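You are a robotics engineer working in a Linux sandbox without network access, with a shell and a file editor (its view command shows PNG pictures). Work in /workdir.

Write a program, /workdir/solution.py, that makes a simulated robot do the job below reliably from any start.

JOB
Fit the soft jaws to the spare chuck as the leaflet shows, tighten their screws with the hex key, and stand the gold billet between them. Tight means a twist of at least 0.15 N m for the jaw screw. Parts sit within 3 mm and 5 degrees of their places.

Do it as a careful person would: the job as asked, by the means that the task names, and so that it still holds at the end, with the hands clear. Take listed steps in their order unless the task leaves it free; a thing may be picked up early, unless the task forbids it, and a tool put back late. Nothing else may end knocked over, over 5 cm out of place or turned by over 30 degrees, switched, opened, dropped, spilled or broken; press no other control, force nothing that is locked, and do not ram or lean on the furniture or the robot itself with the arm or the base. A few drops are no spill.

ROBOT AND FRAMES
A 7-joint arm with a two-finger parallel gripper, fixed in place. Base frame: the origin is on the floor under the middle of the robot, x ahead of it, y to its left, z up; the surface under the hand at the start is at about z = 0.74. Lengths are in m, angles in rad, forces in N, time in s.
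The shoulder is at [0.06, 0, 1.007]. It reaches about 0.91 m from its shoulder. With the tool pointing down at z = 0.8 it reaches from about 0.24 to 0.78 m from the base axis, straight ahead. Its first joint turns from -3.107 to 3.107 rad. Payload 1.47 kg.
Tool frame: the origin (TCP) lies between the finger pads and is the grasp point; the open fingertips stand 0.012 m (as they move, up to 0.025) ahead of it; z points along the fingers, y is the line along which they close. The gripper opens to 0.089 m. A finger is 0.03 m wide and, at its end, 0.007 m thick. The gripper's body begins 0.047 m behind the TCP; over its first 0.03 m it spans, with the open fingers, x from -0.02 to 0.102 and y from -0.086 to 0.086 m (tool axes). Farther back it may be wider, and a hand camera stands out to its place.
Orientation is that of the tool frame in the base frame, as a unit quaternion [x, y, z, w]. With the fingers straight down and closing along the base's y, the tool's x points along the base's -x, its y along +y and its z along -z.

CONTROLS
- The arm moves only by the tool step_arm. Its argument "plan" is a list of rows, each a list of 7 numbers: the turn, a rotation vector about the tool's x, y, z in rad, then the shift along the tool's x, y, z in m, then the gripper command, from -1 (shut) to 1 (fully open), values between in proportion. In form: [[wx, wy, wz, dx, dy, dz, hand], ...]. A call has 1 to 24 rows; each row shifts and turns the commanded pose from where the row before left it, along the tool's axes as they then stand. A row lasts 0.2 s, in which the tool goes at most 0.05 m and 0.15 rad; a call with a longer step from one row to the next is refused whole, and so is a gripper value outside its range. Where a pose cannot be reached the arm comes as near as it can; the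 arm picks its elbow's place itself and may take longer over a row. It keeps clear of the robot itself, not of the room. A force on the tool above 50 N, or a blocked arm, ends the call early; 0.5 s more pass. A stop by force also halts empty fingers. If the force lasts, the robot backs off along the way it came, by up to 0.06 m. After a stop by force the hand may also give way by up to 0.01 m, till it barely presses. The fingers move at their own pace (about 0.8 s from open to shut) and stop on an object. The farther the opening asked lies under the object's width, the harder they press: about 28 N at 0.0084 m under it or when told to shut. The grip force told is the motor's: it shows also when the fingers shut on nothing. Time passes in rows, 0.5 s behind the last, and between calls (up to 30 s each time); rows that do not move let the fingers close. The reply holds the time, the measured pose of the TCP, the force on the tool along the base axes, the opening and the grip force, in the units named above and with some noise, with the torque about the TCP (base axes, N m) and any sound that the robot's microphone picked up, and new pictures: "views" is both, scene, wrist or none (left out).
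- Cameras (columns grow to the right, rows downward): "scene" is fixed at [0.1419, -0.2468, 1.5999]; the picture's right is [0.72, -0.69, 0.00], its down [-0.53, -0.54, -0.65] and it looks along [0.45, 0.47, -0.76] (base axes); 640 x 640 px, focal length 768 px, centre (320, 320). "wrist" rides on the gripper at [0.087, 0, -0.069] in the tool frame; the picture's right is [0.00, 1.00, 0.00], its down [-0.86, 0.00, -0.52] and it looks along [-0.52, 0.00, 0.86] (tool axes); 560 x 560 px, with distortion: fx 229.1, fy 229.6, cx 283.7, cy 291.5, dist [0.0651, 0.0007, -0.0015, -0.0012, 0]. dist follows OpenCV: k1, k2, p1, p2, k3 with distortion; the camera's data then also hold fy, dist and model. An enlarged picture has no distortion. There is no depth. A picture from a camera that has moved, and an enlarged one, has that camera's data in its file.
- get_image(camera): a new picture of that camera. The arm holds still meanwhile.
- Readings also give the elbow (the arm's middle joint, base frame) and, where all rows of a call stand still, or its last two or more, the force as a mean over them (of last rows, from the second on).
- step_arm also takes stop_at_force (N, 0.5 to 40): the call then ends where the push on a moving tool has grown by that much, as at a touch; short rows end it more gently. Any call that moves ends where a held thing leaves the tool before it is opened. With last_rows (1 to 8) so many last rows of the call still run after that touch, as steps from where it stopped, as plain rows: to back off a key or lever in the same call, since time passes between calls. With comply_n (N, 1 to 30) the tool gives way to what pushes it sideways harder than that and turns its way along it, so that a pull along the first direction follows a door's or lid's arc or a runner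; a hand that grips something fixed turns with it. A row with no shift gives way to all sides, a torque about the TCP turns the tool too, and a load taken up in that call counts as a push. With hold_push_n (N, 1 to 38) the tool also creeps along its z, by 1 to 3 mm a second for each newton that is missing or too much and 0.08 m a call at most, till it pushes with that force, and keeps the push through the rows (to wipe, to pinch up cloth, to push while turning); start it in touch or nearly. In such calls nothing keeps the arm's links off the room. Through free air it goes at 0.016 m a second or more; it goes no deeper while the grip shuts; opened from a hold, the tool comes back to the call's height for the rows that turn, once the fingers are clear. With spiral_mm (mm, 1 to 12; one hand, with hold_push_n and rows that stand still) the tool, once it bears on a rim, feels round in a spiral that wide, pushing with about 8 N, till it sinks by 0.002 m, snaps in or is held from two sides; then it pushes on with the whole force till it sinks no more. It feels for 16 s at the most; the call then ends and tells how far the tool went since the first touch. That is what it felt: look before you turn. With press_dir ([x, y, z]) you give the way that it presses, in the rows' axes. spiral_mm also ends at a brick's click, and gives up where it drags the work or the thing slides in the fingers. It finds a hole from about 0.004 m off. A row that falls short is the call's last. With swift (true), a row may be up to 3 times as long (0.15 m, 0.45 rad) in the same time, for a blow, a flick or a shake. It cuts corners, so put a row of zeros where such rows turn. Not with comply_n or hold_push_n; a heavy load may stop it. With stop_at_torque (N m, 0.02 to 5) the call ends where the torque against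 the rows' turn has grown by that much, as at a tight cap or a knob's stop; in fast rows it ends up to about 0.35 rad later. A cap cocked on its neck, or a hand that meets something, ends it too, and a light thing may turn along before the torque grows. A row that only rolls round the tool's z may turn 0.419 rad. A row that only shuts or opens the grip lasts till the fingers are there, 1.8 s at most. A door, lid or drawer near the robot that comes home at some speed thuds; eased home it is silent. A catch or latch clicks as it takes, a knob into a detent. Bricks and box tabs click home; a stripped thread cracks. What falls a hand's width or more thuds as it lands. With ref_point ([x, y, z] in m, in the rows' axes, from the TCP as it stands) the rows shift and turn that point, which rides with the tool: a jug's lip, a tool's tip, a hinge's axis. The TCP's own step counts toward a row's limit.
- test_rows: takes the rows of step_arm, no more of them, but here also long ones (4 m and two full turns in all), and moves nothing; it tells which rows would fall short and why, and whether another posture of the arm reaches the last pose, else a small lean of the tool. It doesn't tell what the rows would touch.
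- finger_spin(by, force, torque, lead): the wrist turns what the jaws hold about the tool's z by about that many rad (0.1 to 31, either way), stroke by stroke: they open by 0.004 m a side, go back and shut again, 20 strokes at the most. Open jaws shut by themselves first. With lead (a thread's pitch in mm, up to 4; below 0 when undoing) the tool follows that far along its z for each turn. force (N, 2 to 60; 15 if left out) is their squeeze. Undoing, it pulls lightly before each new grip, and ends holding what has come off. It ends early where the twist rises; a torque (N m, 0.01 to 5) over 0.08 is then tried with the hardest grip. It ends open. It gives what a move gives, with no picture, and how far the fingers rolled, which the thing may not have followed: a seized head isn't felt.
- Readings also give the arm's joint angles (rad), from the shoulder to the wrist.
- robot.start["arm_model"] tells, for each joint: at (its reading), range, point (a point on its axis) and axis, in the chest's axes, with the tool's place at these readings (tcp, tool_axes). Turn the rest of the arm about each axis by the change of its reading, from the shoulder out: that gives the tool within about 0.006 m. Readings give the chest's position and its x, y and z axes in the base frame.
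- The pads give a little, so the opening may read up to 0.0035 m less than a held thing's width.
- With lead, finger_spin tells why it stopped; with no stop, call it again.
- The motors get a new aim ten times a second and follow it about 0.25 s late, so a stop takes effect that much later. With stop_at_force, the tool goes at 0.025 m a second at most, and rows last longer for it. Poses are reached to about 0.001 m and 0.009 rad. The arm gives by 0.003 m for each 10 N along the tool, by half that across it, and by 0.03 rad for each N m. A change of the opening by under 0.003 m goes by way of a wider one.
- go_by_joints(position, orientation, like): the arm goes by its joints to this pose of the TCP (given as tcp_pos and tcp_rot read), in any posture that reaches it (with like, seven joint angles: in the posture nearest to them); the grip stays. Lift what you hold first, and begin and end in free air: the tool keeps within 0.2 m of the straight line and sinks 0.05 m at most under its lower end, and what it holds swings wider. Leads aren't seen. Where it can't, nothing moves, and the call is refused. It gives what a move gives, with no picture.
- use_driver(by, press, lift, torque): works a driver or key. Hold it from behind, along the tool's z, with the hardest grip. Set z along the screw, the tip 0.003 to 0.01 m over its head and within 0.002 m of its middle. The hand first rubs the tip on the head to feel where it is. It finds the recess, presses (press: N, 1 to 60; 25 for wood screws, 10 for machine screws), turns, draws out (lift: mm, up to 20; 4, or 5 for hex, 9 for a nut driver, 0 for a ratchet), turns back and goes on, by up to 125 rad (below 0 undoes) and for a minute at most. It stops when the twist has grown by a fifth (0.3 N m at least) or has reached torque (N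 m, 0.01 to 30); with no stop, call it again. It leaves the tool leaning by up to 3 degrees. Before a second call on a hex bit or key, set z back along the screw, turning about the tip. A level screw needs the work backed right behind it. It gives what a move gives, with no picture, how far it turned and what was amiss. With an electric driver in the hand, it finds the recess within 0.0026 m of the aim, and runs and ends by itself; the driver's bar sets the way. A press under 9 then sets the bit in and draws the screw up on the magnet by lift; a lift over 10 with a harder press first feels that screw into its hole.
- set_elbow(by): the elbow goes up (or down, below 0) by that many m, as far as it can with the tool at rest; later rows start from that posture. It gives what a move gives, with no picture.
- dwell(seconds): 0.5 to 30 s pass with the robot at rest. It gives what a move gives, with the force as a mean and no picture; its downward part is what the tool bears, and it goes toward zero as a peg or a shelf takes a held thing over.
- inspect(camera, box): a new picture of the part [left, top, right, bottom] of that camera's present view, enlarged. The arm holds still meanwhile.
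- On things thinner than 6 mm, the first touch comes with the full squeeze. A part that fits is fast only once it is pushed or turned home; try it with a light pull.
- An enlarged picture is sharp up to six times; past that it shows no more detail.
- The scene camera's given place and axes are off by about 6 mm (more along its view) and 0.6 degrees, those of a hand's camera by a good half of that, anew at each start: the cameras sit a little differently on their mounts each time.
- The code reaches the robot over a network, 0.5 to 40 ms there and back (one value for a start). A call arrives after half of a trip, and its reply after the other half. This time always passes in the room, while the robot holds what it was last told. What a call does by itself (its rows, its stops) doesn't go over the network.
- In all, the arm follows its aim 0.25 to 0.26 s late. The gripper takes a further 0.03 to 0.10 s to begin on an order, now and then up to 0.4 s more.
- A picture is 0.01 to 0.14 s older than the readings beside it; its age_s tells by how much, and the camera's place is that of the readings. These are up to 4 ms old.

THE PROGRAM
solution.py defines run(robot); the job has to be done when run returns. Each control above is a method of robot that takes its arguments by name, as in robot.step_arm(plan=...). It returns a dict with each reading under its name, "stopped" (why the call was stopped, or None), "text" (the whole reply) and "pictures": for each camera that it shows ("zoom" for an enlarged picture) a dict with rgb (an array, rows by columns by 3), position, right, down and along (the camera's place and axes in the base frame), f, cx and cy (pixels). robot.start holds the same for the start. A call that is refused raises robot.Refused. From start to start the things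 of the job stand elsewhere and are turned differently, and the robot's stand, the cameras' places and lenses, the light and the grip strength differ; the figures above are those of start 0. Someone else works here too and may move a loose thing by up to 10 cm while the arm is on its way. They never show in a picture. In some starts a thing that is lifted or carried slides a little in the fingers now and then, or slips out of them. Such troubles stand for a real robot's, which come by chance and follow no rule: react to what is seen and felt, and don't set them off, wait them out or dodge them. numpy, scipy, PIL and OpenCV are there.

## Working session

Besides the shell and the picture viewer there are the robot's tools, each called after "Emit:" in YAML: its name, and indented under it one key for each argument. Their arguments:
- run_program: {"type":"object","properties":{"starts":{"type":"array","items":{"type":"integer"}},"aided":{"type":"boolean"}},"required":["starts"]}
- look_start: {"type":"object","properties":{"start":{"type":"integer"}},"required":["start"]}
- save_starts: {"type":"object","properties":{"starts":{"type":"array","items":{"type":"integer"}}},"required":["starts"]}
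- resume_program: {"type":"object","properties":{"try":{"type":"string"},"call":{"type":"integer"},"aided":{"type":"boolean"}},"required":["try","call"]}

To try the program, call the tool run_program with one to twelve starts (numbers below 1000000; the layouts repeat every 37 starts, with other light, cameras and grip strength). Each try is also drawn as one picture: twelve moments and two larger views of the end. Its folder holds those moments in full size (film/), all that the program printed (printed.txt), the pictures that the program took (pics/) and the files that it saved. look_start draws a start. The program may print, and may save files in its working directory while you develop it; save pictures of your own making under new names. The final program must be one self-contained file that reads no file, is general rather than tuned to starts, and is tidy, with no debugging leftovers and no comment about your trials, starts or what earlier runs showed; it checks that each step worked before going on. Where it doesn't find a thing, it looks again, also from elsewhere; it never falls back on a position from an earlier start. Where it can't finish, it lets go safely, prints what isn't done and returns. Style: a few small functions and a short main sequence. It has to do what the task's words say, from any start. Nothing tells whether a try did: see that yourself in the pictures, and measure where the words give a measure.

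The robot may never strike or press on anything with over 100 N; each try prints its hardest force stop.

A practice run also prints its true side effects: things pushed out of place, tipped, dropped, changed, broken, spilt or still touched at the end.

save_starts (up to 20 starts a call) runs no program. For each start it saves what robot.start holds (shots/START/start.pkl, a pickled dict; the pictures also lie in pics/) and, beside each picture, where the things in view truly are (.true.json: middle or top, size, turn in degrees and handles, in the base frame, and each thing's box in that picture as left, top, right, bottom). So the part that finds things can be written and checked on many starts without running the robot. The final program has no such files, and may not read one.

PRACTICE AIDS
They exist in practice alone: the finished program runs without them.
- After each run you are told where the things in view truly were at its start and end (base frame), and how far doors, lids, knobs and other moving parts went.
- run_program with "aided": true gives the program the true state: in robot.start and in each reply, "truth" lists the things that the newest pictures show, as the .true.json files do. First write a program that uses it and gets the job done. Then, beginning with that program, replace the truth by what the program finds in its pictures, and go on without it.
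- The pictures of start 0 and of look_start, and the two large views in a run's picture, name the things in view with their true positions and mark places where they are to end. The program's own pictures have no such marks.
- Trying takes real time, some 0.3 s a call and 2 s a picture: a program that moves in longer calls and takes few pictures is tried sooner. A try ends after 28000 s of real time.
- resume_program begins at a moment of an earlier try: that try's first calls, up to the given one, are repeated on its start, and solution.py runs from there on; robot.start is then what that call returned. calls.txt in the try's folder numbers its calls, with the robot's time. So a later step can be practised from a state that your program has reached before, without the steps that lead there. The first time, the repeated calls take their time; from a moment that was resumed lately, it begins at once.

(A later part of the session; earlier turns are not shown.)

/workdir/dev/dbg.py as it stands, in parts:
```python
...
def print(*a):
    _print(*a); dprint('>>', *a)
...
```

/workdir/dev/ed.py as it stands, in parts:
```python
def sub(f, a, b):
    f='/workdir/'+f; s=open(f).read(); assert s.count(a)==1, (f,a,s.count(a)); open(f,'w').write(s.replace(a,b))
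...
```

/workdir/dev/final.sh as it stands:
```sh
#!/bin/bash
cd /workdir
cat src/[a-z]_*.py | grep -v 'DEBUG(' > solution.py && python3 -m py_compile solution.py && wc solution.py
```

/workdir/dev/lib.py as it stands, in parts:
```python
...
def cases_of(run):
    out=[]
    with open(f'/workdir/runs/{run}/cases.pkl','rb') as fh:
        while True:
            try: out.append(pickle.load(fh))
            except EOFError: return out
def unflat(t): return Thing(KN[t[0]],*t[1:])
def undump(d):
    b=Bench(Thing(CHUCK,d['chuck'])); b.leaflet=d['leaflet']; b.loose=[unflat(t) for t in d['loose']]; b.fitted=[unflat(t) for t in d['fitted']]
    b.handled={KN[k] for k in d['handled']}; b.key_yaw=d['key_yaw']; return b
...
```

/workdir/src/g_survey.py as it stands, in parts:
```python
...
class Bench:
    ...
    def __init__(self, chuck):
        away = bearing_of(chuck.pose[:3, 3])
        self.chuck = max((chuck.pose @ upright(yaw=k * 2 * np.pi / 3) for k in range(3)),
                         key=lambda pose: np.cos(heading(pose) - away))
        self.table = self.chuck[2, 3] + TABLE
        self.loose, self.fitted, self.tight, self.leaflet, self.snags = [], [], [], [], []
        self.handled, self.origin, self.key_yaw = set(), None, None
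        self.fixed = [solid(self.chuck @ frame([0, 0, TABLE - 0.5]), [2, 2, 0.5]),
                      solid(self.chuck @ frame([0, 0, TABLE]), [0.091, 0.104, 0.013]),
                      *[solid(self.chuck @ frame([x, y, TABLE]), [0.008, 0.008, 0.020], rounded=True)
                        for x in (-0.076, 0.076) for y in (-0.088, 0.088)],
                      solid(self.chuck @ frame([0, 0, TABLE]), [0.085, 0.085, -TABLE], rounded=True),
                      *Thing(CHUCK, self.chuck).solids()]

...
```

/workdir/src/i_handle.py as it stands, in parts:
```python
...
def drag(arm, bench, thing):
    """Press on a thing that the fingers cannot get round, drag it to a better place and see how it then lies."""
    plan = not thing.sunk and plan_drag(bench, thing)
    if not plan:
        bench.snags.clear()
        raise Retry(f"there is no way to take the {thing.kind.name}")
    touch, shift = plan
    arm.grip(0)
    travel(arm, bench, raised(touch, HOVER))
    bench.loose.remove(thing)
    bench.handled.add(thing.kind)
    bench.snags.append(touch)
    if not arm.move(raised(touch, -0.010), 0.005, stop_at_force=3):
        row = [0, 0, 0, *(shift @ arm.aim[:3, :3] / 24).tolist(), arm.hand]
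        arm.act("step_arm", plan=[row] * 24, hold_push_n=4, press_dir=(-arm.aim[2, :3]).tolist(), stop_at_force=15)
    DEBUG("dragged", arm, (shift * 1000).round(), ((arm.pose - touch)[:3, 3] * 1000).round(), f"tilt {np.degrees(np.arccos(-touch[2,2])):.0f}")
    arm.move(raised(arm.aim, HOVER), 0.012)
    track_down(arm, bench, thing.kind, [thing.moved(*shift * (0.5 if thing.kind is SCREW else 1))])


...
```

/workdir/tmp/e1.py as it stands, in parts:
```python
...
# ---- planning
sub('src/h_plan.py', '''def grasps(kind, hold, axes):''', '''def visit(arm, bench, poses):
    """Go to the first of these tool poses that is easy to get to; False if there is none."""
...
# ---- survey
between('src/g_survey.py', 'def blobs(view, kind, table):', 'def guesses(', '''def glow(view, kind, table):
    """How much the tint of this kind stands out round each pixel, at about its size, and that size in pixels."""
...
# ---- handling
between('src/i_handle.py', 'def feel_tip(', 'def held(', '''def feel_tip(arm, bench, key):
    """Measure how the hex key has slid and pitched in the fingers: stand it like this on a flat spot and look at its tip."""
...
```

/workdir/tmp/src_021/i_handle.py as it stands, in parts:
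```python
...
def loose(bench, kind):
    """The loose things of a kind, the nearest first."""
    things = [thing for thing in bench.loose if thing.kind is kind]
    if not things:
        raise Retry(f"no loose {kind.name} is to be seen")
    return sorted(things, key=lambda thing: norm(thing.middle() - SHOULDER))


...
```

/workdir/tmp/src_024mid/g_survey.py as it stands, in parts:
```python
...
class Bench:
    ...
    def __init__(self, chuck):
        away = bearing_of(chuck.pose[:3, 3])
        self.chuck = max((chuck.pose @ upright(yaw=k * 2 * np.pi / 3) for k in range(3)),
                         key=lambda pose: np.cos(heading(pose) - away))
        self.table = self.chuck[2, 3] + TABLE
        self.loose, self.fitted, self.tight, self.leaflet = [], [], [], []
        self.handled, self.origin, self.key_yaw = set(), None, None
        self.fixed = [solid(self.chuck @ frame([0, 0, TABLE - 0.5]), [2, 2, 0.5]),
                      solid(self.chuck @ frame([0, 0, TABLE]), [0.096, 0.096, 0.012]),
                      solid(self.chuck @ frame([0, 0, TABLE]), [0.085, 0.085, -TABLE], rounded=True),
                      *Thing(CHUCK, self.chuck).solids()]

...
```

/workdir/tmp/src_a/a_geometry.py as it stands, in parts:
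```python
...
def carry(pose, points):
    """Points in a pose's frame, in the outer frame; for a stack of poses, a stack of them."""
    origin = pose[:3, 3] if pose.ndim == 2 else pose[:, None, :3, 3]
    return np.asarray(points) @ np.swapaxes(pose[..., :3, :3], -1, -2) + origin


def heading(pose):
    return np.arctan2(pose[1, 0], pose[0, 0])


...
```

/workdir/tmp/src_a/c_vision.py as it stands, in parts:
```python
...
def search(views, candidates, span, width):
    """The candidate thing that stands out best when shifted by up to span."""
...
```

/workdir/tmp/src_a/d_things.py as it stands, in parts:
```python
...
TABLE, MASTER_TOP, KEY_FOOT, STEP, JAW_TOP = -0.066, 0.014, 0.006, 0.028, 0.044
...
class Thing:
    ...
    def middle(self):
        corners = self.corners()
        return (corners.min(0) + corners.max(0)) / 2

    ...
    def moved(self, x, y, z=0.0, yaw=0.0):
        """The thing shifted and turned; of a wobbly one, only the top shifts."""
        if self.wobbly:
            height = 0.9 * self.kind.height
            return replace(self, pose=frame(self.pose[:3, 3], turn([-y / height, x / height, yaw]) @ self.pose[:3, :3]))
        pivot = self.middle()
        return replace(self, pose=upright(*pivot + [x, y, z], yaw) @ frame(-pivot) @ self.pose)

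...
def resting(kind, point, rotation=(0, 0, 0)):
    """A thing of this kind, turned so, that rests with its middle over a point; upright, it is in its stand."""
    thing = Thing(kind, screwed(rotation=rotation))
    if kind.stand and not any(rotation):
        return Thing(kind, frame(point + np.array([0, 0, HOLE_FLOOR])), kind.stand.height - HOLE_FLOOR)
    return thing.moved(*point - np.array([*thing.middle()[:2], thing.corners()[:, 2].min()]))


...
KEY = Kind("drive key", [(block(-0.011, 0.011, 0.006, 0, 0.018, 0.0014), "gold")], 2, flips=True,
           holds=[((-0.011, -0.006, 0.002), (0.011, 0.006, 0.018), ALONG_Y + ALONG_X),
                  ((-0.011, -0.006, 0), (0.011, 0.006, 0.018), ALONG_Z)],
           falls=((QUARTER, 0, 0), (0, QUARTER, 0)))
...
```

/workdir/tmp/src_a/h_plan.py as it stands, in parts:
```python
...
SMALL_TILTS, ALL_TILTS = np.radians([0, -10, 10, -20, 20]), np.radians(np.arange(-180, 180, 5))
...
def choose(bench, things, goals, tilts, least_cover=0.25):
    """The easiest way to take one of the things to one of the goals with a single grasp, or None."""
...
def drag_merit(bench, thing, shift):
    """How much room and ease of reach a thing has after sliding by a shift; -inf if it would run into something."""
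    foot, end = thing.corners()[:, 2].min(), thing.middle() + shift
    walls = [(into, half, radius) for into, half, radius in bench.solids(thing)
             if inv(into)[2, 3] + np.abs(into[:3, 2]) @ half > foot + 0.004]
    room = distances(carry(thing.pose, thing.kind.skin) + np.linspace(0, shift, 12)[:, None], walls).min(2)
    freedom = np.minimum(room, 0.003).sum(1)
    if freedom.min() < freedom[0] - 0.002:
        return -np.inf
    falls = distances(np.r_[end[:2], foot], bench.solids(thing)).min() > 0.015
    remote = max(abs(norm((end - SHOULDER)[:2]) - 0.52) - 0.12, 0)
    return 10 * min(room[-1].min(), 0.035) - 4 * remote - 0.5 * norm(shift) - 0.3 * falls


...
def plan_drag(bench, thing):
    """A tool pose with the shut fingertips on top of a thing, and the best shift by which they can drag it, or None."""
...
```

```bash
cd /workdir; cp solution.py tmp/final_b.py; grep -v "set_elbow" runs/045_start1007/dbg.txt | sed -n 1,62p | cut -c1-160; echo ...; grep -c dragged runs/045_start1007/dbg.txt; grep -v "set_elbow" runs/045_start1007/dbg.txt | grep -B14 -m1 "see soft jaw" | cut -c1-160
```

```text
45 t68 see drive key moved [ 0.4 -0.8] 0.8 share 0.88 err [-0.7 -0.2 -0.4 -0.3]
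62 t84   grip gap 11.8/12 tilt 0 bend 0.8 J [-1.1  0.7  0.3  1.6 -0.2  0.8  0.4]
   [66 t=88.8 step_arm] stopped in row 1: the held thing left the tool; the commanded pose is now the measured one  p [0.2712, -0.6019, 0.8762] gap 0.0 J [-1.3 
66 t89   lowered [ 1.2  1.1 30. ] F [-0.3, 0.4, 0.3]
>> the drive key did not go into its place; looking again
94 t127 examine drive key [102.  73. -57.] up [0. 0. 1.] -> [0. 0. 1.] [0.92 0.91] err [-0.3  0.3 -0.4  0.8]
98 t134 see drive key moved [ 0.7 -0.4] 0.6 share 0.70 err [ 0.8  0.5 -0.4  0.6]
109 t144   grip gap 11.8/12 tilt 0 bend 0.9 J [-0.8  0.8 -0.1  1.4  0.1  0.9  1. ]
116 t154   lowered [-0.3  0.6 -0.1] F [-0.2, -1.0, 0.7]
120 t158 see drive key moved [-0.2  1.1] 0.1 share 0.93 err [-0.2  0.9 -0.4 -0.1]
124 t163 see drive key moved [-0.5 -0.2] 9.3 share 0.83 err [ 0.4  0.2 -0.4 -0.2]
130 t170   grip gap 11.6/12 tilt 0 bend 0.7 J [-0.7  0.6 -0.1  1.8  0.1  0.7  1.3]
>> the drive key did not come up; looking again
   [132 t=172.3 step_arm] stopped in row 2: the held thing left the tool; the commanded pose is now the measured one  p [0.4645, -0.3917, 0.8293] gap 0.0002 J [
162 t215 examine drive key [-154.  187.  -55.] up [-1.  0.  0.] -> [0. 0. 1.] [0.97 1.  ] err [ 0.4 -0.  -0.4 -0.7]
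167 t222 see drive key moved [0.5 0.4] 0.6 share 0.71 err [ 1.   0.3 -0.4 -0.1]
176 t231   grip gap 12.0/12 tilt 0 bend 0.7 J [-0.8  0.5  0.   1.9 -0.   0.7  1.4]
190 t250   lowered [-0.4 -0.4  7.1] F [-0.6, 1.2, 0.2]
   [191 t=252.3 step_arm] stopped in row 10: it sank and bears again, or is held from two sides; the commanded pose is now the measured one {'the tool went sinc
191 t252   spiral [-0.5  0.  -0.2] F [0.0, 0.7, 0.7]
195 t256 see drive key moved [-0.1  0.1] 0.0 share 0.74 err [ 0.4  0.3 -0.4  0.1]
199 t269 dragged [-30.   0.   0.] [-26.  -0.   0.] tilt 0
210 t285 examine drive key [103.  44. -57.] up [0. 0. 1.] -> [0. 0. 1.] [0.9  0.95] err [ 0.5  0.1 -0.4  0.5]
217 t304 dragged [-15.   0.   0.] [-11.   1.   0.] tilt 20
228 t323 examine drive key [103.  32. -57.] up [0. 0. 1.] -> [0. 0. 1.] [0.88 0.92] err [ 0.4  0.  -0.4 -0. ]
232 t337 dragged [15.  0.  0.] [17.  1. -3.] tilt 20
245 t358 examine drive key [101.  49. -57.] up [0. 0. 1.] -> [0. 0. 1.] [0.93 0.96] err [-0.  -0.5 -0.4  0.1]
252 t378 dragged [15.  0.  0.] [14. -0.  0.] tilt 0
264 t398 examine drive key [102.  54. -57.] up [0. 0. 1.] -> [0. 0. 1.] [0.93 0.96] err [-0.4 -0.5 -0.4  0.2]
268 t412 dragged [-15.   0.   0.] [-15.  -2.   0.] tilt 0
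281 t433 examine drive key [103.  39. -57.] up [0. 0. 1.] -> [0. 0. 1.] [0.95 0.97] err None
288 t452 dragged [14.  4.  0.] [13.  3.  1.] tilt 0
299 t469 examine drive key [101.  53. -57.] up [0. 0. 1.] -> [0. 0. 1.] [0.81 0.87] err [-0.1 -0.5 -0.4  0.1]
>> the drive key could not be taken up; looking again
321 t510 dragged [15.  0.  0.] [12. -1.  0.] tilt 20
332 t526 examine drive key [101.  67. -57.] up [0. 0. 1.] -> [0. 0. 1.] [0.94 0.93] err [ 0.1 -0.2 -0.4  0.2]
339 t546 dragged [-15.   0.   0.] [-14.  -0.   0.] tilt 20
350 t562 examine drive key [103.  51. -57.] up [0. 0. 1.] -> [0. 0. 1.] [0.94 0.96] err [-0.3 -0.4 -0.4 -0. ]
357 t582 dragged [14.  4.  0.] [14.  1.  0.] tilt 0
368 t598 examine drive key [101.  67. -57.] up [0. 0. 1.] -> [0. 0. 1.] [0.94 0.94] err None
372 t611 dragged [-15.   0.   0.] [-10.   1.   0.] tilt 20
385 t631 examine drive key [103.  50. -57.] up [0. 0. 1.] -> [0. 0. 1.] [0.92 0.95] err None
393 t652 dragged [14.  4.  0.] [15.  3.  0.] tilt 0
405 t669 examine drive key [100.  69. -57.] up [0. 0. 1.] -> [0. 0. 1.] [0.87 0.92] err None
411 t687 dragged [-15.   0.   0.] [-14.   1.   0.] tilt 20
422 t702 examine drive key [101.  54. -57.] up [0. 0. 1.] -> [0. 0. 1.] [0.84 0.9 ] err None
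>> the drive key could not be taken up; looking again
446 t748 dragged [15.  0.  0.] [14. -4.  0.] tilt 20
457 t766 examine drive key [102.  73. -57.] up [0. 0. 1.] -> [0. 0. 1.] [0.94 0.93] err [-0.2 -0.7 -0.4  0.4]
461 t780 dragged [-14.   4.   0.] [-15.   4.   0.] tilt 20
474 t800 examine drive key [100.  58. -57.] up [0. 0. 1.] -> [0. 0. 1.] [0.89 0.86] err [-0.1  0.2 -0.4  0.6]
479 t815 dragged [-14.  -4.   0.] [-14.  -4.   0.] tilt 0
493 t837 examine drive key [105.  44. -57.] up [0. 0. 1.] -> [0. 0. 1.] [0.95 0.96] err None
>> there is no way to take the drive key; looking again
515 t880 dragged [-14.   4.   0.] [-14.   3.   0.] tilt 20
527 t900 examine drive key [103.  30. -57.] up [0. 0. 1.] -> [0. 0. 1.] [1.   0.96] err [-0.4  0.6 -0.4  1.1]
531 t913 dragged [14.  4.  0.] [15.  3. -2.] tilt 20
544 t933 examine drive key [100.  44. -57.] up [0. 0. 1.] -> [0. 0. 1.] [0.95 0.96] err [-0.5  0.2 -0.4  0. ]
>> there is no way to take the drive key; looking again
567 t979 dragged [15.  0.  0.] [15.  0.  0.] tilt 20
582 t1001 examine drive key [104.  50. -57.] up [0. 0. 1.] -> [0. 0. 1.] [0.93 0.96] err [ 0.5 -0.3 -0.4  0.3]
589 t1021 dragged [-15.   0.   0.] [-12.  -0.   0.] tilt 0
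...
43
1014 t1846 examine drive key [100.  89. -57.] up [0. 0. 1.] -> [0. 0. 1.] [0.94 0.94] err [-0.2  0.1 -0.4  0.4]
1018 t1859 dragged [14.  4.  0.] [15.  3.  0.] tilt 20
1034 t1881 examine drive key [100.  92. -57.] up [0. 0. 1.] -> [0. 0. 1.] [0.95 0.92] err [-0.3  0.1 -0.4  0.1]
1038 t1895 dragged [-15.   0.   0.] [-14.   1.   0.] tilt 20
1053 t1918 examine drive key [103.  78. -57.] up [0. 0. 1.] -> [0. 0. 1.] [0.94 0.94] err [ 0.6 -0.2 -0.4  0.7]
>> the drive key could not be taken up; looking again
1078 t1962 dragged [15.  0.  0.] [13. -1.  0.] tilt 40
1093 t1983 examine drive key [103.  95. -57.] up [0. 0. 1.] -> [0. 0. 1.] [0.94 0.93] err [-0.4 -0.7 -0.4 -0.4]
1099 t2001 dragged [69. 40.  0.] [69. 41.  0.] tilt 0
1111 t2017 examine drive key [ 66. 162. -57.] up [0. 0. 1.] -> [0. 0. 1.] [0.93 0.97] err [ 0.1  0.  -0.4 -0.4]
1117 t2026 see drive key moved [-0.5  0.4] 0.0 share 0.68 err [-0.4  0.5 -0.4 -0.4]
1133 t2040   grip gap 12.1/12 tilt 0 bend 1.2 J [-1.1  1.2  0.2  0.8 -0.2  1.2 -1.1]
1146 t2056   lowered [0.3 0.  1.8] F [-0.3, 0.1, 0.6]
1150 t2060 see drive key moved [ 0.2 -0.1] 0.3 share 0.73 err [-0.2  0.1 -0.4  0.3]
1155 t2068 see soft jaw moved [-0.6 -1.2] 0.7 share 0.69 err [ 0.3 -0.5 -0.4  0.5]
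```

```bash
cd /workdir; python3 - <<'E'
import glob,re
for f in sorted(glob.glob('runs/045_start*/dbg.txt')):
    L=[l for l in open(f).read().split('\n') if not l.startswith('   [')]
    for i,l in enumerate(L):
        if ' slack ' in l:
            n=int(l.split()[0])-int(L[i-1].split()[0]); F=eval(L[i+1].split('] ')[1])
            if n or abs(F[2])>4: print(f.split('/')[1][-4:],n,re.search(r'M \[.*?\]',L[i-1]).group(0),l.split()[-1],L[i+1].split('lifted')[1])
E
```

```text
1002 2 M [0.18, 0.01, 0.21] 0.02  [ 0.6 -0.9 -3.4] [0.3, -0.7, -0.8]
1002 2 M [0.18, 0.08, 0.27] 0.03  [ 0.5  0.2 -2.9] [-0.8, 0.1, -0.1]
1018 1 M [-0.15, -0.08, 0.16] 0.05  [-0.1  0.2 -2.1] [-0.7, 0.1, 0.4]
1025 1 M [-0.14, 0.25, 0.11] 0.05  [-0.6 -0.2 -3.3] [0.8, 0.2, -1.2]
1034 1 M [-0.22, 0.19, 0.18] 0.05  [ 0.2 -0.1 -2.4] [0.3, 0.1, -0.9]
```

```bash
cd /workdir; python3 - <<'E'
exec(open('dev/ed.py').read())
sub('src/g_survey.py','''        self.loose, self.fitted, self.tight, self.leaflet, self.snags = [], [], [], [], []
''','''        self.loose, self.fitted, self.tight, self.leaflet = [], [], [], []
        self.snags = []           # tool poses that have failed
        self.nooks = []           # points at which a thing could not be taken
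''')
sub('src/h_plan.py','''    return 10 * min(room[-1].min(), 0.035) - 4 * remote - 0.5 * norm(shift) - 0.3 * falls
''','''    cramped = sum(max(1 - norm(end - nook) / 0.06, 0) for nook in bench.nooks)
    return 10 * min(room[-1].min(), 0.035) - 4 * remote - 0.5 * norm(shift) - 0.3 * falls - 0.15 * cramped
''')
sub('src/i_handle.py','''    plan = not thing.sunk and plan_drag(bench, thing)
''','''    bench.nooks.append(thing.middle())
    plan = not thing.sunk and plan_drag(bench, thing)
''')
E
cat > dev/tnook.py <<'E'
exec(open('/workdir/dev/lib.py').read())
from multiprocessing import Pool
def sim(a):
    run,x,y,yaw,new=a
    b=undump([c for c in cases_of(run) if c[0]=='examine'][0][4])
    b.loose=[t for t in b.loose if t.kind is not KEY]
    t=unflat([c for c in cases_of(run) if c[0]=='examine'][0][3]) if x is None else resting(KEY,carry(b.chuck,[x,y,TABLE])).moved(0,0,0,heading(b.chuck)+yaw)
    b.loose.append(t); trail=[]
    for k in range(7):
        trail.append(tuple(((inv(b.chuck)@t.pose)[:2,3]*1000).round().astype(int).tolist()))
        if choose(b,[t],[t],ALL_TILTS): return a,trail,'ok'
        if new: b.nooks.append(t.middle())
        p=plan_drag(b,t)
        if not p: b.snags.clear(); continue
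        b.snags.append(p[0]); b.loose.remove(t); t=t.moved(*p[1]); b.loose.append(t)
    return a,trail,'STUCK'
if __name__=='__main__':
    A=[(r,*p,n) for r,ps in (('045_start1007',[(None,0,0),(0.103,0.03,1.5),(0.103,-0.02,1.5),(0.108,0.0,0.5)]),('045_start1017',[(0.103,0.04,1.5),(0.108,-0.01,0.7)]),('045_start1033',[(0.103,0.05,1.5)])) for p in ps for n in (0,1)]
    for r in Pool(2).imap(sim,A): print(*r,flush=True)
E
time OMP_NUM_THREADS=1 OPENBLAS_NUM_THREADS=1 timeout 400 python3 dev/tnook.py
```

```text
('045_start1007', None, 0, 0, 0) [(103, 74), (103, 44), (103, 29), (103, 44), (106, 29), (103, 44), (103, 59)] STUCK
('045_start1007', None, 0, 0, 1) [(103, 74), (103, 44), (103, 29), (103, 59), (103, 89), (103, 74), (103, 44)] STUCK
('045_start1007', 0.103, 0.03, 1.5, 0) [(103, 30), (103, 45), (103, 30), (103, 45), (103, 60), (103, 45), (103, 60)] STUCK
('045_start1007', 0.103, 0.03, 1.5, 1) [(103, 30), (103, 45), (103, 75), (103, 90), (103, 105), (63, 174)] ok
('045_start1007', 0.103, -0.02, 1.5, 0) [(103, -20), (103, -20), (103, -20), (103, -20), (103, -20), (103, -20), (103, -20)] STUCK
('045_start1007', 0.103, -0.02, 1.5, 1) [(103, -20), (103, -20), (103, -20), (103, -20), (103, -20), (103, -20), (103, -20)] STUCK
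('045_start1007', 0.108, 0.0, 0.5, 0) [(108, 0), (108, 0), (108, 0), (108, 0), (108, 0), (108, 0), (108, 0)] STUCK
('045_start1007', 0.108, 0.0, 0.5, 1) [(108, 0), (108, 0), (108, 0), (108, 0), (108, 0), (108, 0), (108, 0)] STUCK
('045_start1017', 0.103, 0.04, 1.5, 0) [(103, 40)] ok
('045_start1017', 0.103, 0.04, 1.5, 1) [(103, 40)] ok
('045_start1017', 0.108, -0.01, 0.7, 0) [(108, -10), (112, -24), (112, -164)] ok
('045_start1017', 0.108, -0.01, 0.7, 1) [(108, -10), (112, -24), (112, -164)] ok
('045_start1033', 0.103, 0.05, 1.5, 0) [(103, 50)] ok
('045_start1033', 0.103, 0.05, 1.5, 1) [(103, 50)] ok
real	0m45.553s
user	1m27.582s
sys	0m1.568s
```

```bash
cd /workdir; sed -i 's/for k in range(7)/for k in range(24)/; s/^    A=.*/    A=[("045_start1007",*p,1) for p in [(None,0,0),(0.103,0.06,0.3),(0.106,-0.05,1.5),(0.103,-0.07,1.2)]]/' dev/tnook.py; time OMP_NUM_THREADS=1 OPENBLAS_NUM_THREADS=1 timeout 400 python3 dev/tnook.py
```

```text
('045_start1007', None, 0, 0, 1) [(103, 74), (103, 44), (103, 29), (103, 59), (103, 89), (103, 74), (103, 44), (106, 29), (103, 44), (103, 94)] ok
('045_start1007', 0.103, 0.06, 0.3, 1) [(103, 60), (103, 30), (103, 45), (103, 75), (103, 125), (-37, 125)] ok
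('045_start1007', 0.106, -0.05, 1.5, 1) [(106, -50), (106, -190)] ok
('045_start1007', 0.103, -0.07, 1.2, 1) [(103, -70), (103, -210)] ok
real	0m14.057s
user	0m23.560s
sys	0m0.596s
```

```bash
cd /workdir; bash dev/final.sh; cp solution.py tmp/final_b.py; diff tmp/final_a.py solution.py | grep '^>' | awk 'length>124' ; grep -n "truth\|DEBUG\|open(\|pickle" solution.py; python3 -m pyflakes solution.py 2>&1 | head -5
```

```text
 1643 10290 81538 solution.py
python3.13: No module named pyflakes
```

Emit:
run_program:
  starts: [2000,2002,2004,2005,2007,2009,2010,2013,2018,2021,2023,2026]

```text
start 2000: the program ran to its end; ended at 1380 s after 923 calls; force stops 0; side effects: none; picture: runs/046_start2000/film.png
truly, at the start (base frame, m): brass drive key middle [0.627, 0.328, 0.749], turned 61.0 degrees; soft jaw middle [0.708, 0.368, 0.755], turned 19.0 degrees; brass drive key middle [0.535, 0.322, 0.749], turned 0.0 degrees; soft jaw middle [0.681, 0.425, 0.755], turned 0.0 degrees; brass drive key middle [0.523, 0.409, 0.749], turned 116.0 degrees; soft jaw middle [0.74, 0.508, 0.755], turned 127.0 degrees; anodized setting billet middle [0.697, -0.049, 0.77], turned -150.0 degrees; jaw screw middle [0.548, -0.001, 0.767], turned -90.0 degrees; jaw screw middle [0.548, -0.047, 0.767], turned -90.0 degrees; jaw screw middle [0.548, -0.093, 0.767], turned -90.0 degrees; screw rack middle [0.548, -0.047, 0.754], turned -90.0 degrees; red-handled hex key middle [0.578, -0.231, 0.804], turned -79.0 degrees; key holder middle [0.578, -0.231, 0.76], turned -79.0 degrees
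truly, at the end (base frame, m): soft jaw middle [0.687, 0.17, 0.835], turned 0.0 degrees; soft jaw middle [0.616, 0.211, 0.835], turned 120.0 degrees; soft jaw middle [0.617, 0.13, 0.835], turned -120.0 degrees; anodized setting billet middle [0.64, 0.171, 0.864], turned -121.0 degrees; jaw screw middle [0.68, 0.17, 0.832], turned -83.0 degrees; jaw screw middle [0.62, 0.205, 0.832], turned -70.0 degrees; jaw screw middle [0.62, 0.136, 0.832], turned -94.0 degrees; screw rack middle [0.548, -0.047, 0.754], turned -90.0 degrees; red-handled hex key middle [0.579, -0.232, 0.804], turned -79.0 degrees; key holder middle [0.578, -0.232, 0.76], turned -79.0 degrees
Done.

start 2002: the program ran to its end; ended at 1198 s after 724 calls; force stops 0; side effects: none; picture: runs/046_start2002/film.png
truly, at the start (base frame, m): brass drive key middle [0.447, 0.225, 0.749], turned -35.0 degrees; soft jaw middle [0.667, 0.331, 0.755], turned 17.0 degrees; brass drive key middle [0.477, 0.331, 0.749], turned -13.0 degrees; soft jaw middle [0.684, 0.407, 0.755], turned -23.0 degrees; brass drive key middle [0.602, 0.463, 0.749], turned 39.0 degrees; soft jaw middle [0.612, 0.522, 0.755], turned 149.0 degrees; anodized setting billet middle [0.719, -0.041, 0.77], turned -103.0 degrees; jaw screw middle [0.495, 0.092, 0.767], turned -72.0 degrees; jaw screw middle [0.509, 0.048, 0.767], turned -72.0 degrees; jaw screw middle [0.523, 0.004, 0.767], turned -72.0 degrees; screw rack middle [0.509, 0.048, 0.754], turned -72.0 degrees
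truly, at the end (base frame, m): soft jaw middle [0.687, 0.171, 0.835], turned 0.0 degrees; soft jaw middle [0.617, 0.211, 0.835], turned 120.0 degrees; soft jaw middle [0.617, 0.129, 0.835], turned -120.0 degrees; anodized setting billet middle [0.64, 0.171, 0.864], turned -70.0 degrees; jaw screw middle [0.68, 0.17, 0.832], turned -22.0 degrees; jaw screw middle [0.62, 0.136, 0.832], turned -88.0 degrees; jaw screw middle [0.62, 0.205, 0.832], turned -55.0 degrees; screw rack middle [0.509, 0.048, 0.754], turned -72.0 degrees; red-handled hex key middle [0.723, -0.173, 0.804], turned -83.0 degrees
Done.

start 2004: the program ran to its end; ended at 1411 s after 905 calls; force stops 0; side effects: none; picture: runs/046_start2004/film.png
truly, at the start (base frame, m): brass drive key middle [0.442, 0.21, 0.749], turned -114.0 degrees; soft jaw middle [0.579, 0.197, 0.755], turned -89.0 degrees; brass drive key middle [0.574, 0.292, 0.749], turned 28.0 degrees; soft jaw middle [0.668, 0.172, 0.755], turned 21.0 degrees; brass drive key middle [0.532, 0.24, 0.749], turned 24.0 degrees; soft jaw middle [0.596, 0.35, 0.755], turned -179.0 degrees; anodized setting billet middle [0.649, -0.216, 0.77], turned -46.0 degrees; jaw screw middle [0.569, -0.155, 0.767], turned -93.0 degrees; jaw screw middle [0.567, -0.201, 0.767], turned -93.0 degrees; jaw screw middle [0.565, -0.247, 0.767], turned -93.0 degrees
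truly, at the end (base frame, m): soft jaw middle [0.566, 0.061, 0.835], turned 120.0 degrees; soft jaw middle [0.637, 0.021, 0.835], turned 0.0 degrees; soft jaw middle [0.567, -0.02, 0.835], turned -120.0 degrees; anodized setting billet middle [0.591, 0.021, 0.864], turned -45.0 degrees; jaw screw middle [0.57, 0.055, 0.832], turned -93.0 degrees; jaw screw middle [0.63, 0.02, 0.832], turned -101.0 degrees; jaw screw middle [0.57, -0.014, 0.832], turned -53.0 degrees; screw rack middle [0.566, -0.2, 0.754], turned -93.0 degrees; leaflet middle [0.833, 0.007, 0.873], turned -88.0 degrees
Done.

start 2005: the program ran to its end; ended at 6147 s after 3359 calls; force stops 0; side effects: none; picture: runs/046_start2005/film.png
truly, at the start (base frame, m): brass drive key middle [0.403, -0.364, 0.749], turned -112.0 degrees; soft jaw middle [0.443, -0.581, 0.755], turned -67.0 degrees; brass drive key middle [0.518, -0.516, 0.749], turned -93.0 degrees; soft jaw middle [0.484, -0.703, 0.755], turned -105.0 degrees; brass drive key middle [0.502, -0.572, 0.749], turned 41.0 degrees; soft jaw middle [0.597, -0.492, 0.755], turned -108.0 degrees; anodized setting billet middle [0.042, -0.573, 0.77], turned 157.0 degrees; jaw screw middle [0.097, -0.372, 0.767], turned -152.0 degrees; jaw screw middle [0.056, -0.394, 0.767], turned -152.0 degrees; jaw screw middle [0.016, -0.416, 0.767], turned -152.0 degrees
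truly, at the end (base frame, m): brass drive key middle [0.216, -0.509, 0.821], turned -30.0 degrees; soft jaw middle [0.271, -0.586, 0.835], turned -90.0 degrees; soft jaw middle [0.514, -0.798, 0.755], turned -106.0 degrees; soft jaw middle [0.311, -0.516, 0.835], turned 30.0 degrees; anodized setting billet middle [0.042, -0.573, 0.77], turned 157.0 degrees; jaw screw middle [0.097, -0.372, 0.767], turned -152.0 degrees; jaw screw middle [0.056, -0.394, 0.767], turned -152.0 degrees; jaw screw middle [0.016, -0.416, 0.767], turned -152.0 degrees; screw rack middle [0.056, -0.394, 0.754], turned -152.0 degrees; red-handled hex key middle [-0.084, -0.68, 0.804], turned 158.0 degrees
the soft jaw is not where it should be; looking again
no loose soft jaw is to be seen; looking again
no loose soft jaw is to be seen; looking again
no loose soft jaw is to be seen; looking again
no loose soft jaw is to be seen; looking again
no loose soft jaw is to be seen; looking again
no loose soft jaw is to be seen; looking again
no loose soft jaw is to be seen; looking again
no loose soft jaw is to be seen; looking again
no loose soft jaw is to be seen; looking again
no loose soft jaw is to be seen; looking again
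no loose soft jaw is to be seen; looking again
no loose soft jaw is to be seen; looking again
no loose soft jaw is to be seen; looking again
no loose soft jaw is to be seen; looking again
no loose soft jaw is to be seen; looking again
no loose soft jaw is to be seen; looking again
no loose soft jaw is to be seen; looking again
no loose soft jaw is to be seen; looking again
no loose soft jaw is to be seen; looking again
Not done: fit a soft jaw, fit a screw, fit a screw, fit a screw, tighten a screw, tighten a screw, tighten a screw, stand the billet between the jaws

start 2007: the program ran to its end; ended at 1334 s after 880 calls; force stops 0; side effects: none; picture: runs/046_start2007/film.png
truly, at the start (base frame, m): brass drive key middle [0.527, 0.419, 0.749], turned 5.0 degrees; soft jaw middle [0.602, 0.415, 0.755], turned 27.0 degrees; brass drive key middle [0.518, 0.37, 0.749], turned 2.0 degrees; soft jaw middle [0.679, 0.5, 0.755], turned -1.0 degrees; brass drive key middle [0.497, 0.462, 0.749], turned 13.0 degrees; soft jaw middle [0.513, 0.57, 0.755], turned 15.0 degrees; anodized setting billet middle [0.683, 0.008, 0.77], turned 16.0 degrees; jaw screw middle [0.426, 0.072, 0.767], turned -86.0 degrees; jaw screw middle [0.429, 0.026, 0.767], turned -86.0 degrees; jaw screw middle [0.433, -0.019, 0.767], turned -86.0 degrees; screw rack middle [0.429, 0.026, 0.754], turned -86.0 degrees
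truly, at the end (base frame, m): soft jaw middle [0.637, 0.22, 0.835], turned 0.0 degrees; soft jaw middle [0.567, 0.179, 0.835], turned -119.0 degrees; soft jaw middle [0.566, 0.261, 0.835], turned 120.0 degrees; anodized setting billet middle [0.591, 0.221, 0.864], turned 11.0 degrees; jaw screw middle [0.63, 0.22, 0.832], turned -70.0 degrees; jaw screw middle [0.57, 0.255, 0.832], turned -76.0 degrees; jaw screw middle [0.57, 0.186, 0.832], turned -84.0 degrees; red-handled hex key middle [0.674, -0.11, 0.804], turned -72.0 degrees; screw rack middle [0.429, 0.026, 0.754], turned -86.0 degrees; key holder middle [0.674, -0.11, 0.76], turned -72.0 degrees
Done.

start 2009: the program ran to its end; ended at 1333 s after 843 calls; force stops 0; side effects: none; picture: runs/046_start2009/film.png
truly, at the start (base frame, m): brass drive key middle [0.565, 0.166, 0.749], turned 9.0 degrees; soft jaw middle [0.721, 0.22, 0.755], turned -9.0 degrees; brass drive key middle [0.645, 0.263, 0.749], turned -20.0 degrees; soft jaw middle [0.731, 0.275, 0.755], turned 0.0 degrees; brass drive key middle [0.601, 0.294, 0.749], turned 108.0 degrees; soft jaw middle [0.73, 0.33, 0.755], turned 1.0 degrees; anodized setting billet middle [0.73, -0.167, 0.77], turned -155.0 degrees; jaw screw middle [0.614, -0.211, 0.767], turned -66.0 degrees; jaw screw middle [0.632, -0.253, 0.767], turned -66.0 degrees; jaw screw middle [0.651, -0.295, 0.767], turned -66.0 degrees; screw rack middle [0.632, -0.253, 0.754], turned -66.0 degrees
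truly, at the end (base frame, m): soft jaw middle [0.737, 0.02, 0.835], turned 0.0 degrees; soft jaw middle [0.667, 0.061, 0.835], turned 120.0 degrees; soft jaw middle [0.667, -0.02, 0.835], turned -120.0 degrees; anodized setting billet middle [0.689, 0.02, 0.864], turned -155.0 degrees; jaw screw middle [0.67, 0.055, 0.832], turned -41.0 degrees; jaw screw middle [0.73, 0.02, 0.832], turned -43.0 degrees; jaw screw middle [0.67, -0.014, 0.832], turned -49.0 degrees
Done.

start 2010: the program ran to its end; ended at 1416 s after 942 calls; force stops 0; side effects: none; picture: runs/046_start2010/film.png
truly, at the start (base frame, m): brass drive key middle [0.506, 0.426, 0.749], turned -36.0 degrees; soft jaw middle [0.635, 0.38, 0.755], turned 26.0 degrees; brass drive key middle [0.494, 0.465, 0.749], turned -123.0 degrees; soft jaw middle [0.628, 0.465, 0.755], turned -11.0 degrees; brass drive key middle [0.458, 0.513, 0.749], turned 38.0 degrees; soft jaw middle [0.651, 0.576, 0.755], turned 23.0 degrees; anodized setting billet middle [0.722, -0.002, 0.77], turned 87.0 degrees; jaw screw middle [0.461, 0.037, 0.767], turned -108.0 degrees; jaw screw middle [0.447, -0.007, 0.767], turned -108.0 degrees; jaw screw middle [0.433, -0.05, 0.767], turned -108.0 degrees; screw rack middle [0.447, -0.006, 0.754], turned -108.0 degrees; leaflet middle [0.815, 0.266, 0.873], turned -91.0 degrees
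truly, at the end (base frame, m): soft jaw middle [0.637, 0.22, 0.835], turned 0.0 degrees; soft jaw middle [0.567, 0.26, 0.835], turned 120.0 degrees; soft jaw middle [0.567, 0.179, 0.835], turned -120.0 degrees; anodized setting billet middle [0.591, 0.22, 0.864], turned 114.0 degrees; jaw screw middle [0.57, 0.186, 0.832], turned -83.0 degrees; jaw screw middle [0.57, 0.255, 0.832], turned -92.0 degrees; jaw screw middle [0.63, 0.22, 0.832], turned -78.0 degrees; screw rack middle [0.447, -0.007, 0.754], turned -108.0 degrees; red-handled hex key middle [0.689, -0.117, 0.804], turned -117.0 degrees; key holder middle [0.688, -0.117, 0.76], turned -117.0 degrees
Done.

start 2013: the program ran to its end; ended at 1409 s after 903 calls; force stops 0; side effects: key holder was pushed out of place; picture: runs/046_start2013/film.png
truly, at the start (base frame, m): brass drive key middle [0.553, 0.144, 0.749], turned 93.0 degrees; soft jaw middle [0.688, 0.15, 0.755], turned 6.0 degrees; brass drive key middle [0.67, 0.205, 0.749], turned 35.0 degrees; soft jaw middle [0.732, 0.23, 0.755], turned 118.0 degrees; brass drive key middle [0.503, 0.165, 0.749], turned 40.0 degrees; soft jaw middle [0.618, 0.314, 0.755], turned 19.0 degrees; anodized setting billet middle [0.705, -0.197, 0.77], turned -98.0 degrees; jaw screw middle [0.532, -0.224, 0.767], turned -76.0 degrees; jaw screw middle [0.543, -0.269, 0.767], turned -76.0 degrees; jaw screw middle [0.554, -0.314, 0.767], turned -76.0 degrees
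truly, at the end (base frame, m): soft jaw middle [0.686, -0.029, 0.835], turned 0.0 degrees; soft jaw middle [0.617, 0.011, 0.835], turned 120.0 degrees; soft jaw middle [0.617, -0.07, 0.835], turned -120.0 degrees; anodized setting billet middle [0.64, -0.03, 0.864], turned -67.0 degrees; jaw screw middle [0.62, -0.064, 0.832], turned -63.0 degrees; jaw screw middle [0.68, -0.03, 0.832], turned -58.0 degrees; jaw screw middle [0.62, 0.005, 0.832], turned -61.0 degrees; screw rack middle [0.543, -0.269, 0.754], turned -77.0 degrees
Done.

start 2018: the program ran to its end; ended at 1441 s after 998 calls; force stops 0; side effects: none; picture: runs/046_start2018/film.png
truly, at the start (base frame, m): brass drive key middle [0.49, 0.337, 0.749], turned -134.0 degrees; soft jaw middle [0.639, 0.33, 0.755], turned 30.0 degrees; brass drive key middle [0.449, 0.398, 0.749], turned 132.0 degrees; soft jaw middle [0.627, 0.418, 0.755], turned -32.0 degrees; brass drive key middle [0.489, 0.394, 0.749], turned 118.0 degrees; soft jaw middle [0.719, 0.526, 0.755], turned 50.0 degrees; anodized setting billet middle [0.738, -0.037, 0.77], turned -114.0 degrees; jaw screw middle [0.647, 0.002, 0.767], turned -87.0 degrees; jaw screw middle [0.65, -0.044, 0.767], turned -87.0 degrees; jaw screw middle [0.652, -0.09, 0.767], turned -87.0 degrees; red-handled hex key middle [0.51, -0.208, 0.804], turned -58.0 degrees; key holder middle [0.51, -0.208, 0.76], turned -58.0 degrees; screw rack middle [0.65, -0.044, 0.754], turned -87.0 degrees
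truly, at the end (base frame, m): soft jaw middle [0.637, 0.171, 0.835], turned 0.0 degrees; soft jaw middle [0.567, 0.211, 0.835], turned 120.0 degrees; soft jaw middle [0.567, 0.13, 0.835], turned -120.0 degrees; anodized setting billet middle [0.59, 0.171, 0.864], turned -85.0 degrees; jaw screw middle [0.57, 0.136, 0.832], turned -113.0 degrees; jaw screw middle [0.57, 0.205, 0.832], turned -67.0 degrees; jaw screw middle [0.63, 0.17, 0.832], turned -69.0 degrees; red-handled hex key middle [0.511, -0.209, 0.804], turned -58.0 degrees; screw rack middle [0.649, -0.044, 0.754], turned -87.0 degrees; key holder middle [0.51, -0.208, 0.76], turned -58.0 degrees
the fingers did not close on the drive key; looking again
Done.

start 2021: the program ran to its end; ended at 1687 s after 1163 calls; force stops 0; side effects: none; picture: runs/046_start2021/film.png
truly, at the start (base frame, m): brass drive key middle [0.513, -0.027, 0.749], turned 21.0 degrees; soft jaw middle [0.647, 0.051, 0.755], turned -22.0 degrees; brass drive key middle [0.526, 0.097, 0.749], turned 3.0 degrees; soft jaw middle [0.813, 0.11, 0.755], turned -31.0 degrees; brass drive key middle [0.507, 0.049, 0.749], turned -13.0 degrees; soft jaw middle [0.788, 0.182, 0.755], turned -169.0 degrees; anodized setting billet middle [0.669, -0.301, 0.77], turned 84.0 degrees; jaw screw middle [0.499, -0.328, 0.767], turned -89.0 degrees; jaw screw middle [0.5, -0.374, 0.767], turned -89.0 degrees; jaw screw middle [0.5, -0.42, 0.767], turned -89.0 degrees
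truly, at the end (base frame, m): soft jaw middle [0.687, -0.129, 0.835], turned 0.0 degrees; soft jaw middle [0.616, -0.17, 0.835], turned -120.0 degrees; soft jaw middle [0.617, -0.09, 0.835], turned 120.0 degrees; anodized setting billet middle [0.64, -0.13, 0.864], turned 124.0 degrees; jaw screw middle [0.68, -0.13, 0.832], turned -73.0 degrees; jaw screw middle [0.62, -0.095, 0.832], turned -72.0 degrees; jaw screw middle [0.62, -0.164, 0.832], turned -66.0 degrees
stopped in row 7: the held thing left the tool; the commanded pose is now the measured one; looking again
the drive key is not where it should be; looking again
stopped in row 2: the held thing left the tool; the commanded pose is now the measured one; looking again
Done.

start 2023: the program ran to its end; ended at 1492 s after 1034 calls; force stops 0; side effects: none; picture: runs/046_start2023/film.png
truly, at the start (base frame, m): brass drive key middle [0.351, -0.41, 0.749], turned -130.0 degrees; soft jaw middle [0.343, -0.682, 0.755], turned -51.0 degrees; brass drive key middle [0.443, -0.608, 0.749], turned -102.0 degrees; soft jaw middle [0.432, -0.701, 0.755], turned -67.0 degrees; brass drive key middle [0.405, -0.484, 0.749], turned -61.0 degrees; soft jaw middle [0.559, -0.576, 0.755], turned 93.0 degrees; anodized setting billet middle [0.009, -0.662, 0.77], turned 160.0 degrees; jaw screw middle [0.036, -0.483, 0.767], turned -148.0 degrees; jaw screw middle [-0.002, -0.507, 0.767], turned -148.0 degrees; jaw screw middle [-0.041, -0.532, 0.767], turned -148.0 degrees; screw rack middle [-0.002, -0.507, 0.754], turned -148.0 degrees
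truly, at the end (base frame, m): soft jaw middle [0.22, -0.587, 0.835], turned -90.0 degrees; soft jaw middle [0.261, -0.516, 0.835], turned 30.0 degrees; soft jaw middle [0.179, -0.518, 0.835], turned 149.0 degrees; anodized setting billet middle [0.22, -0.541, 0.864], turned -173.0 degrees; jaw screw middle [0.255, -0.52, 0.832], turned -118.0 degrees; jaw screw middle [0.22, -0.58, 0.832], turned -123.0 degrees; jaw screw middle [0.185, -0.52, 0.832], turned -161.0 degrees; screw rack middle [-0.005, -0.507, 0.754], turned -147.0 degrees; red-handled hex key middle [-0.13, -0.696, 0.804], turned 173.0 degrees
the drive key is not where it should be; looking again
Done.

start 2026: the program ran to its end; ended at 1400 s after 910 calls; force stops 0; side effects: none; picture: runs/046_start2026/film.png
truly, at the start (base frame, m): brass drive key middle [0.486, 0.033, 0.749], turned -34.0 degrees; soft jaw middle [0.642, 0.155, 0.755], turned 3.0 degrees; brass drive key middle [0.523, 0.146, 0.749], turned 34.0 degrees; soft jaw middle [0.681, 0.21, 0.755], turned -180.0 degrees; brass drive key middle [0.612, 0.29, 0.749], turned 80.0 degrees; soft jaw middle [0.754, 0.278, 0.755], turned 1.0 degrees; anodized setting billet middle [0.694, -0.229, 0.77], turned 76.0 degrees; jaw screw middle [0.465, -0.124, 0.767], turned -61.0 degrees; jaw screw middle [0.487, -0.164, 0.767], turned -61.0 degrees; jaw screw middle [0.51, -0.204, 0.767], turned -61.0 degrees; screw rack middle [0.487, -0.164, 0.754], turned -61.0 degrees; red-handled hex key middle [0.732, -0.395, 0.804], turned -121.0 degrees
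truly, at the end (base frame, m): soft jaw middle [0.686, -0.03, 0.835], turned 0.0 degrees; soft jaw middle [0.617, 0.01, 0.835], turned 120.0 degrees; soft jaw middle [0.616, -0.07, 0.835], turned -119.0 degrees; anodized setting billet middle [0.64, -0.031, 0.864], turned 105.0 degrees; jaw screw middle [0.62, -0.064, 0.832], turned -50.0 degrees; jaw screw middle [0.68, -0.03, 0.832], turned -42.0 degrees; jaw screw middle [0.62, 0.005, 0.832], turned -52.0 degrees; screw rack middle [0.488, -0.164, 0.754], turned -61.0 degrees
the drive key is not where it should be; looking again
Done.
```

```bash
cd /workdir; cmp solution.py tmp/final_b.py && echo same; ls runs | tail -15; ls runs/046_start2013; cat runs/046_start2013/printed.txt | tail -40; nproc; uptime
```

```text
same
045_start1031
045_start1033
045_start1034
046_start2000
046_start2002
046_start2004
046_start2005
046_start2007
046_start2009
046_start2010
046_start2013
046_start2018
046_start2021
046_start2023
046_start2026
calls.txt
film
film.png
pics
printed.txt
solution.py
Done.
2
 19:38:46 up  7:01,  0 users,  load average: 0.03, 0.07, 0.15
```

```bash
cd /workdir; cat runs/046_start2005/printed.txt | tail -40; wc -l runs/046_start2013/calls.txt runs/046_start2005/calls.txt; ls src; wc -l src/*
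```

```text
the soft jaw is not where it should be; looking again
no loose soft jaw is to be seen; looking again
no loose soft jaw is to be seen; looking again
no loose soft jaw is to be seen; looking again
no loose soft jaw is to be seen; looking again
no loose soft jaw is to be seen; looking again
no loose soft jaw is to be seen; looking again
no loose soft jaw is to be seen; looking again
no loose soft jaw is to be seen; looking again
no loose soft jaw is to be seen; looking again
no loose soft jaw is to be seen; looking again
no loose soft jaw is to be seen; looking again
no loose soft jaw is to be seen; looking again
no loose soft jaw is to be seen; looking again
no loose soft jaw is to be seen; looking again
no loose soft jaw is to be seen; looking again
no loose soft jaw is to be seen; looking again
no loose soft jaw is to be seen; looking again
no loose soft jaw is to be seen; looking again
no loose soft jaw is to be seen; looking again
Not done: fit a soft jaw, fit a screw, fit a screw, fit a screw, tighten a screw, tighten a screw, tighten a screw, stand the billet between the jaws
  903 runs/046_start2013/calls.txt
 3359 runs/046_start2005/calls.txt
 4262 total
a_geometry.py
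b_arm.py
c_vision.py
d_things.py
e_edges.py
f_find.py
g_survey.py
h_plan.py
i_handle.py
j_job.py
   88 src/a_geometry.py
  198 src/b_arm.py
  178 src/c_vision.py
  163 src/d_things.py
   56 src/e_edges.py
   80 src/f_find.py
  276 src/g_survey.py
  236 src/h_plan.py
  234 src/i_handle.py
  148 src/j_job.py
 1657 total
```

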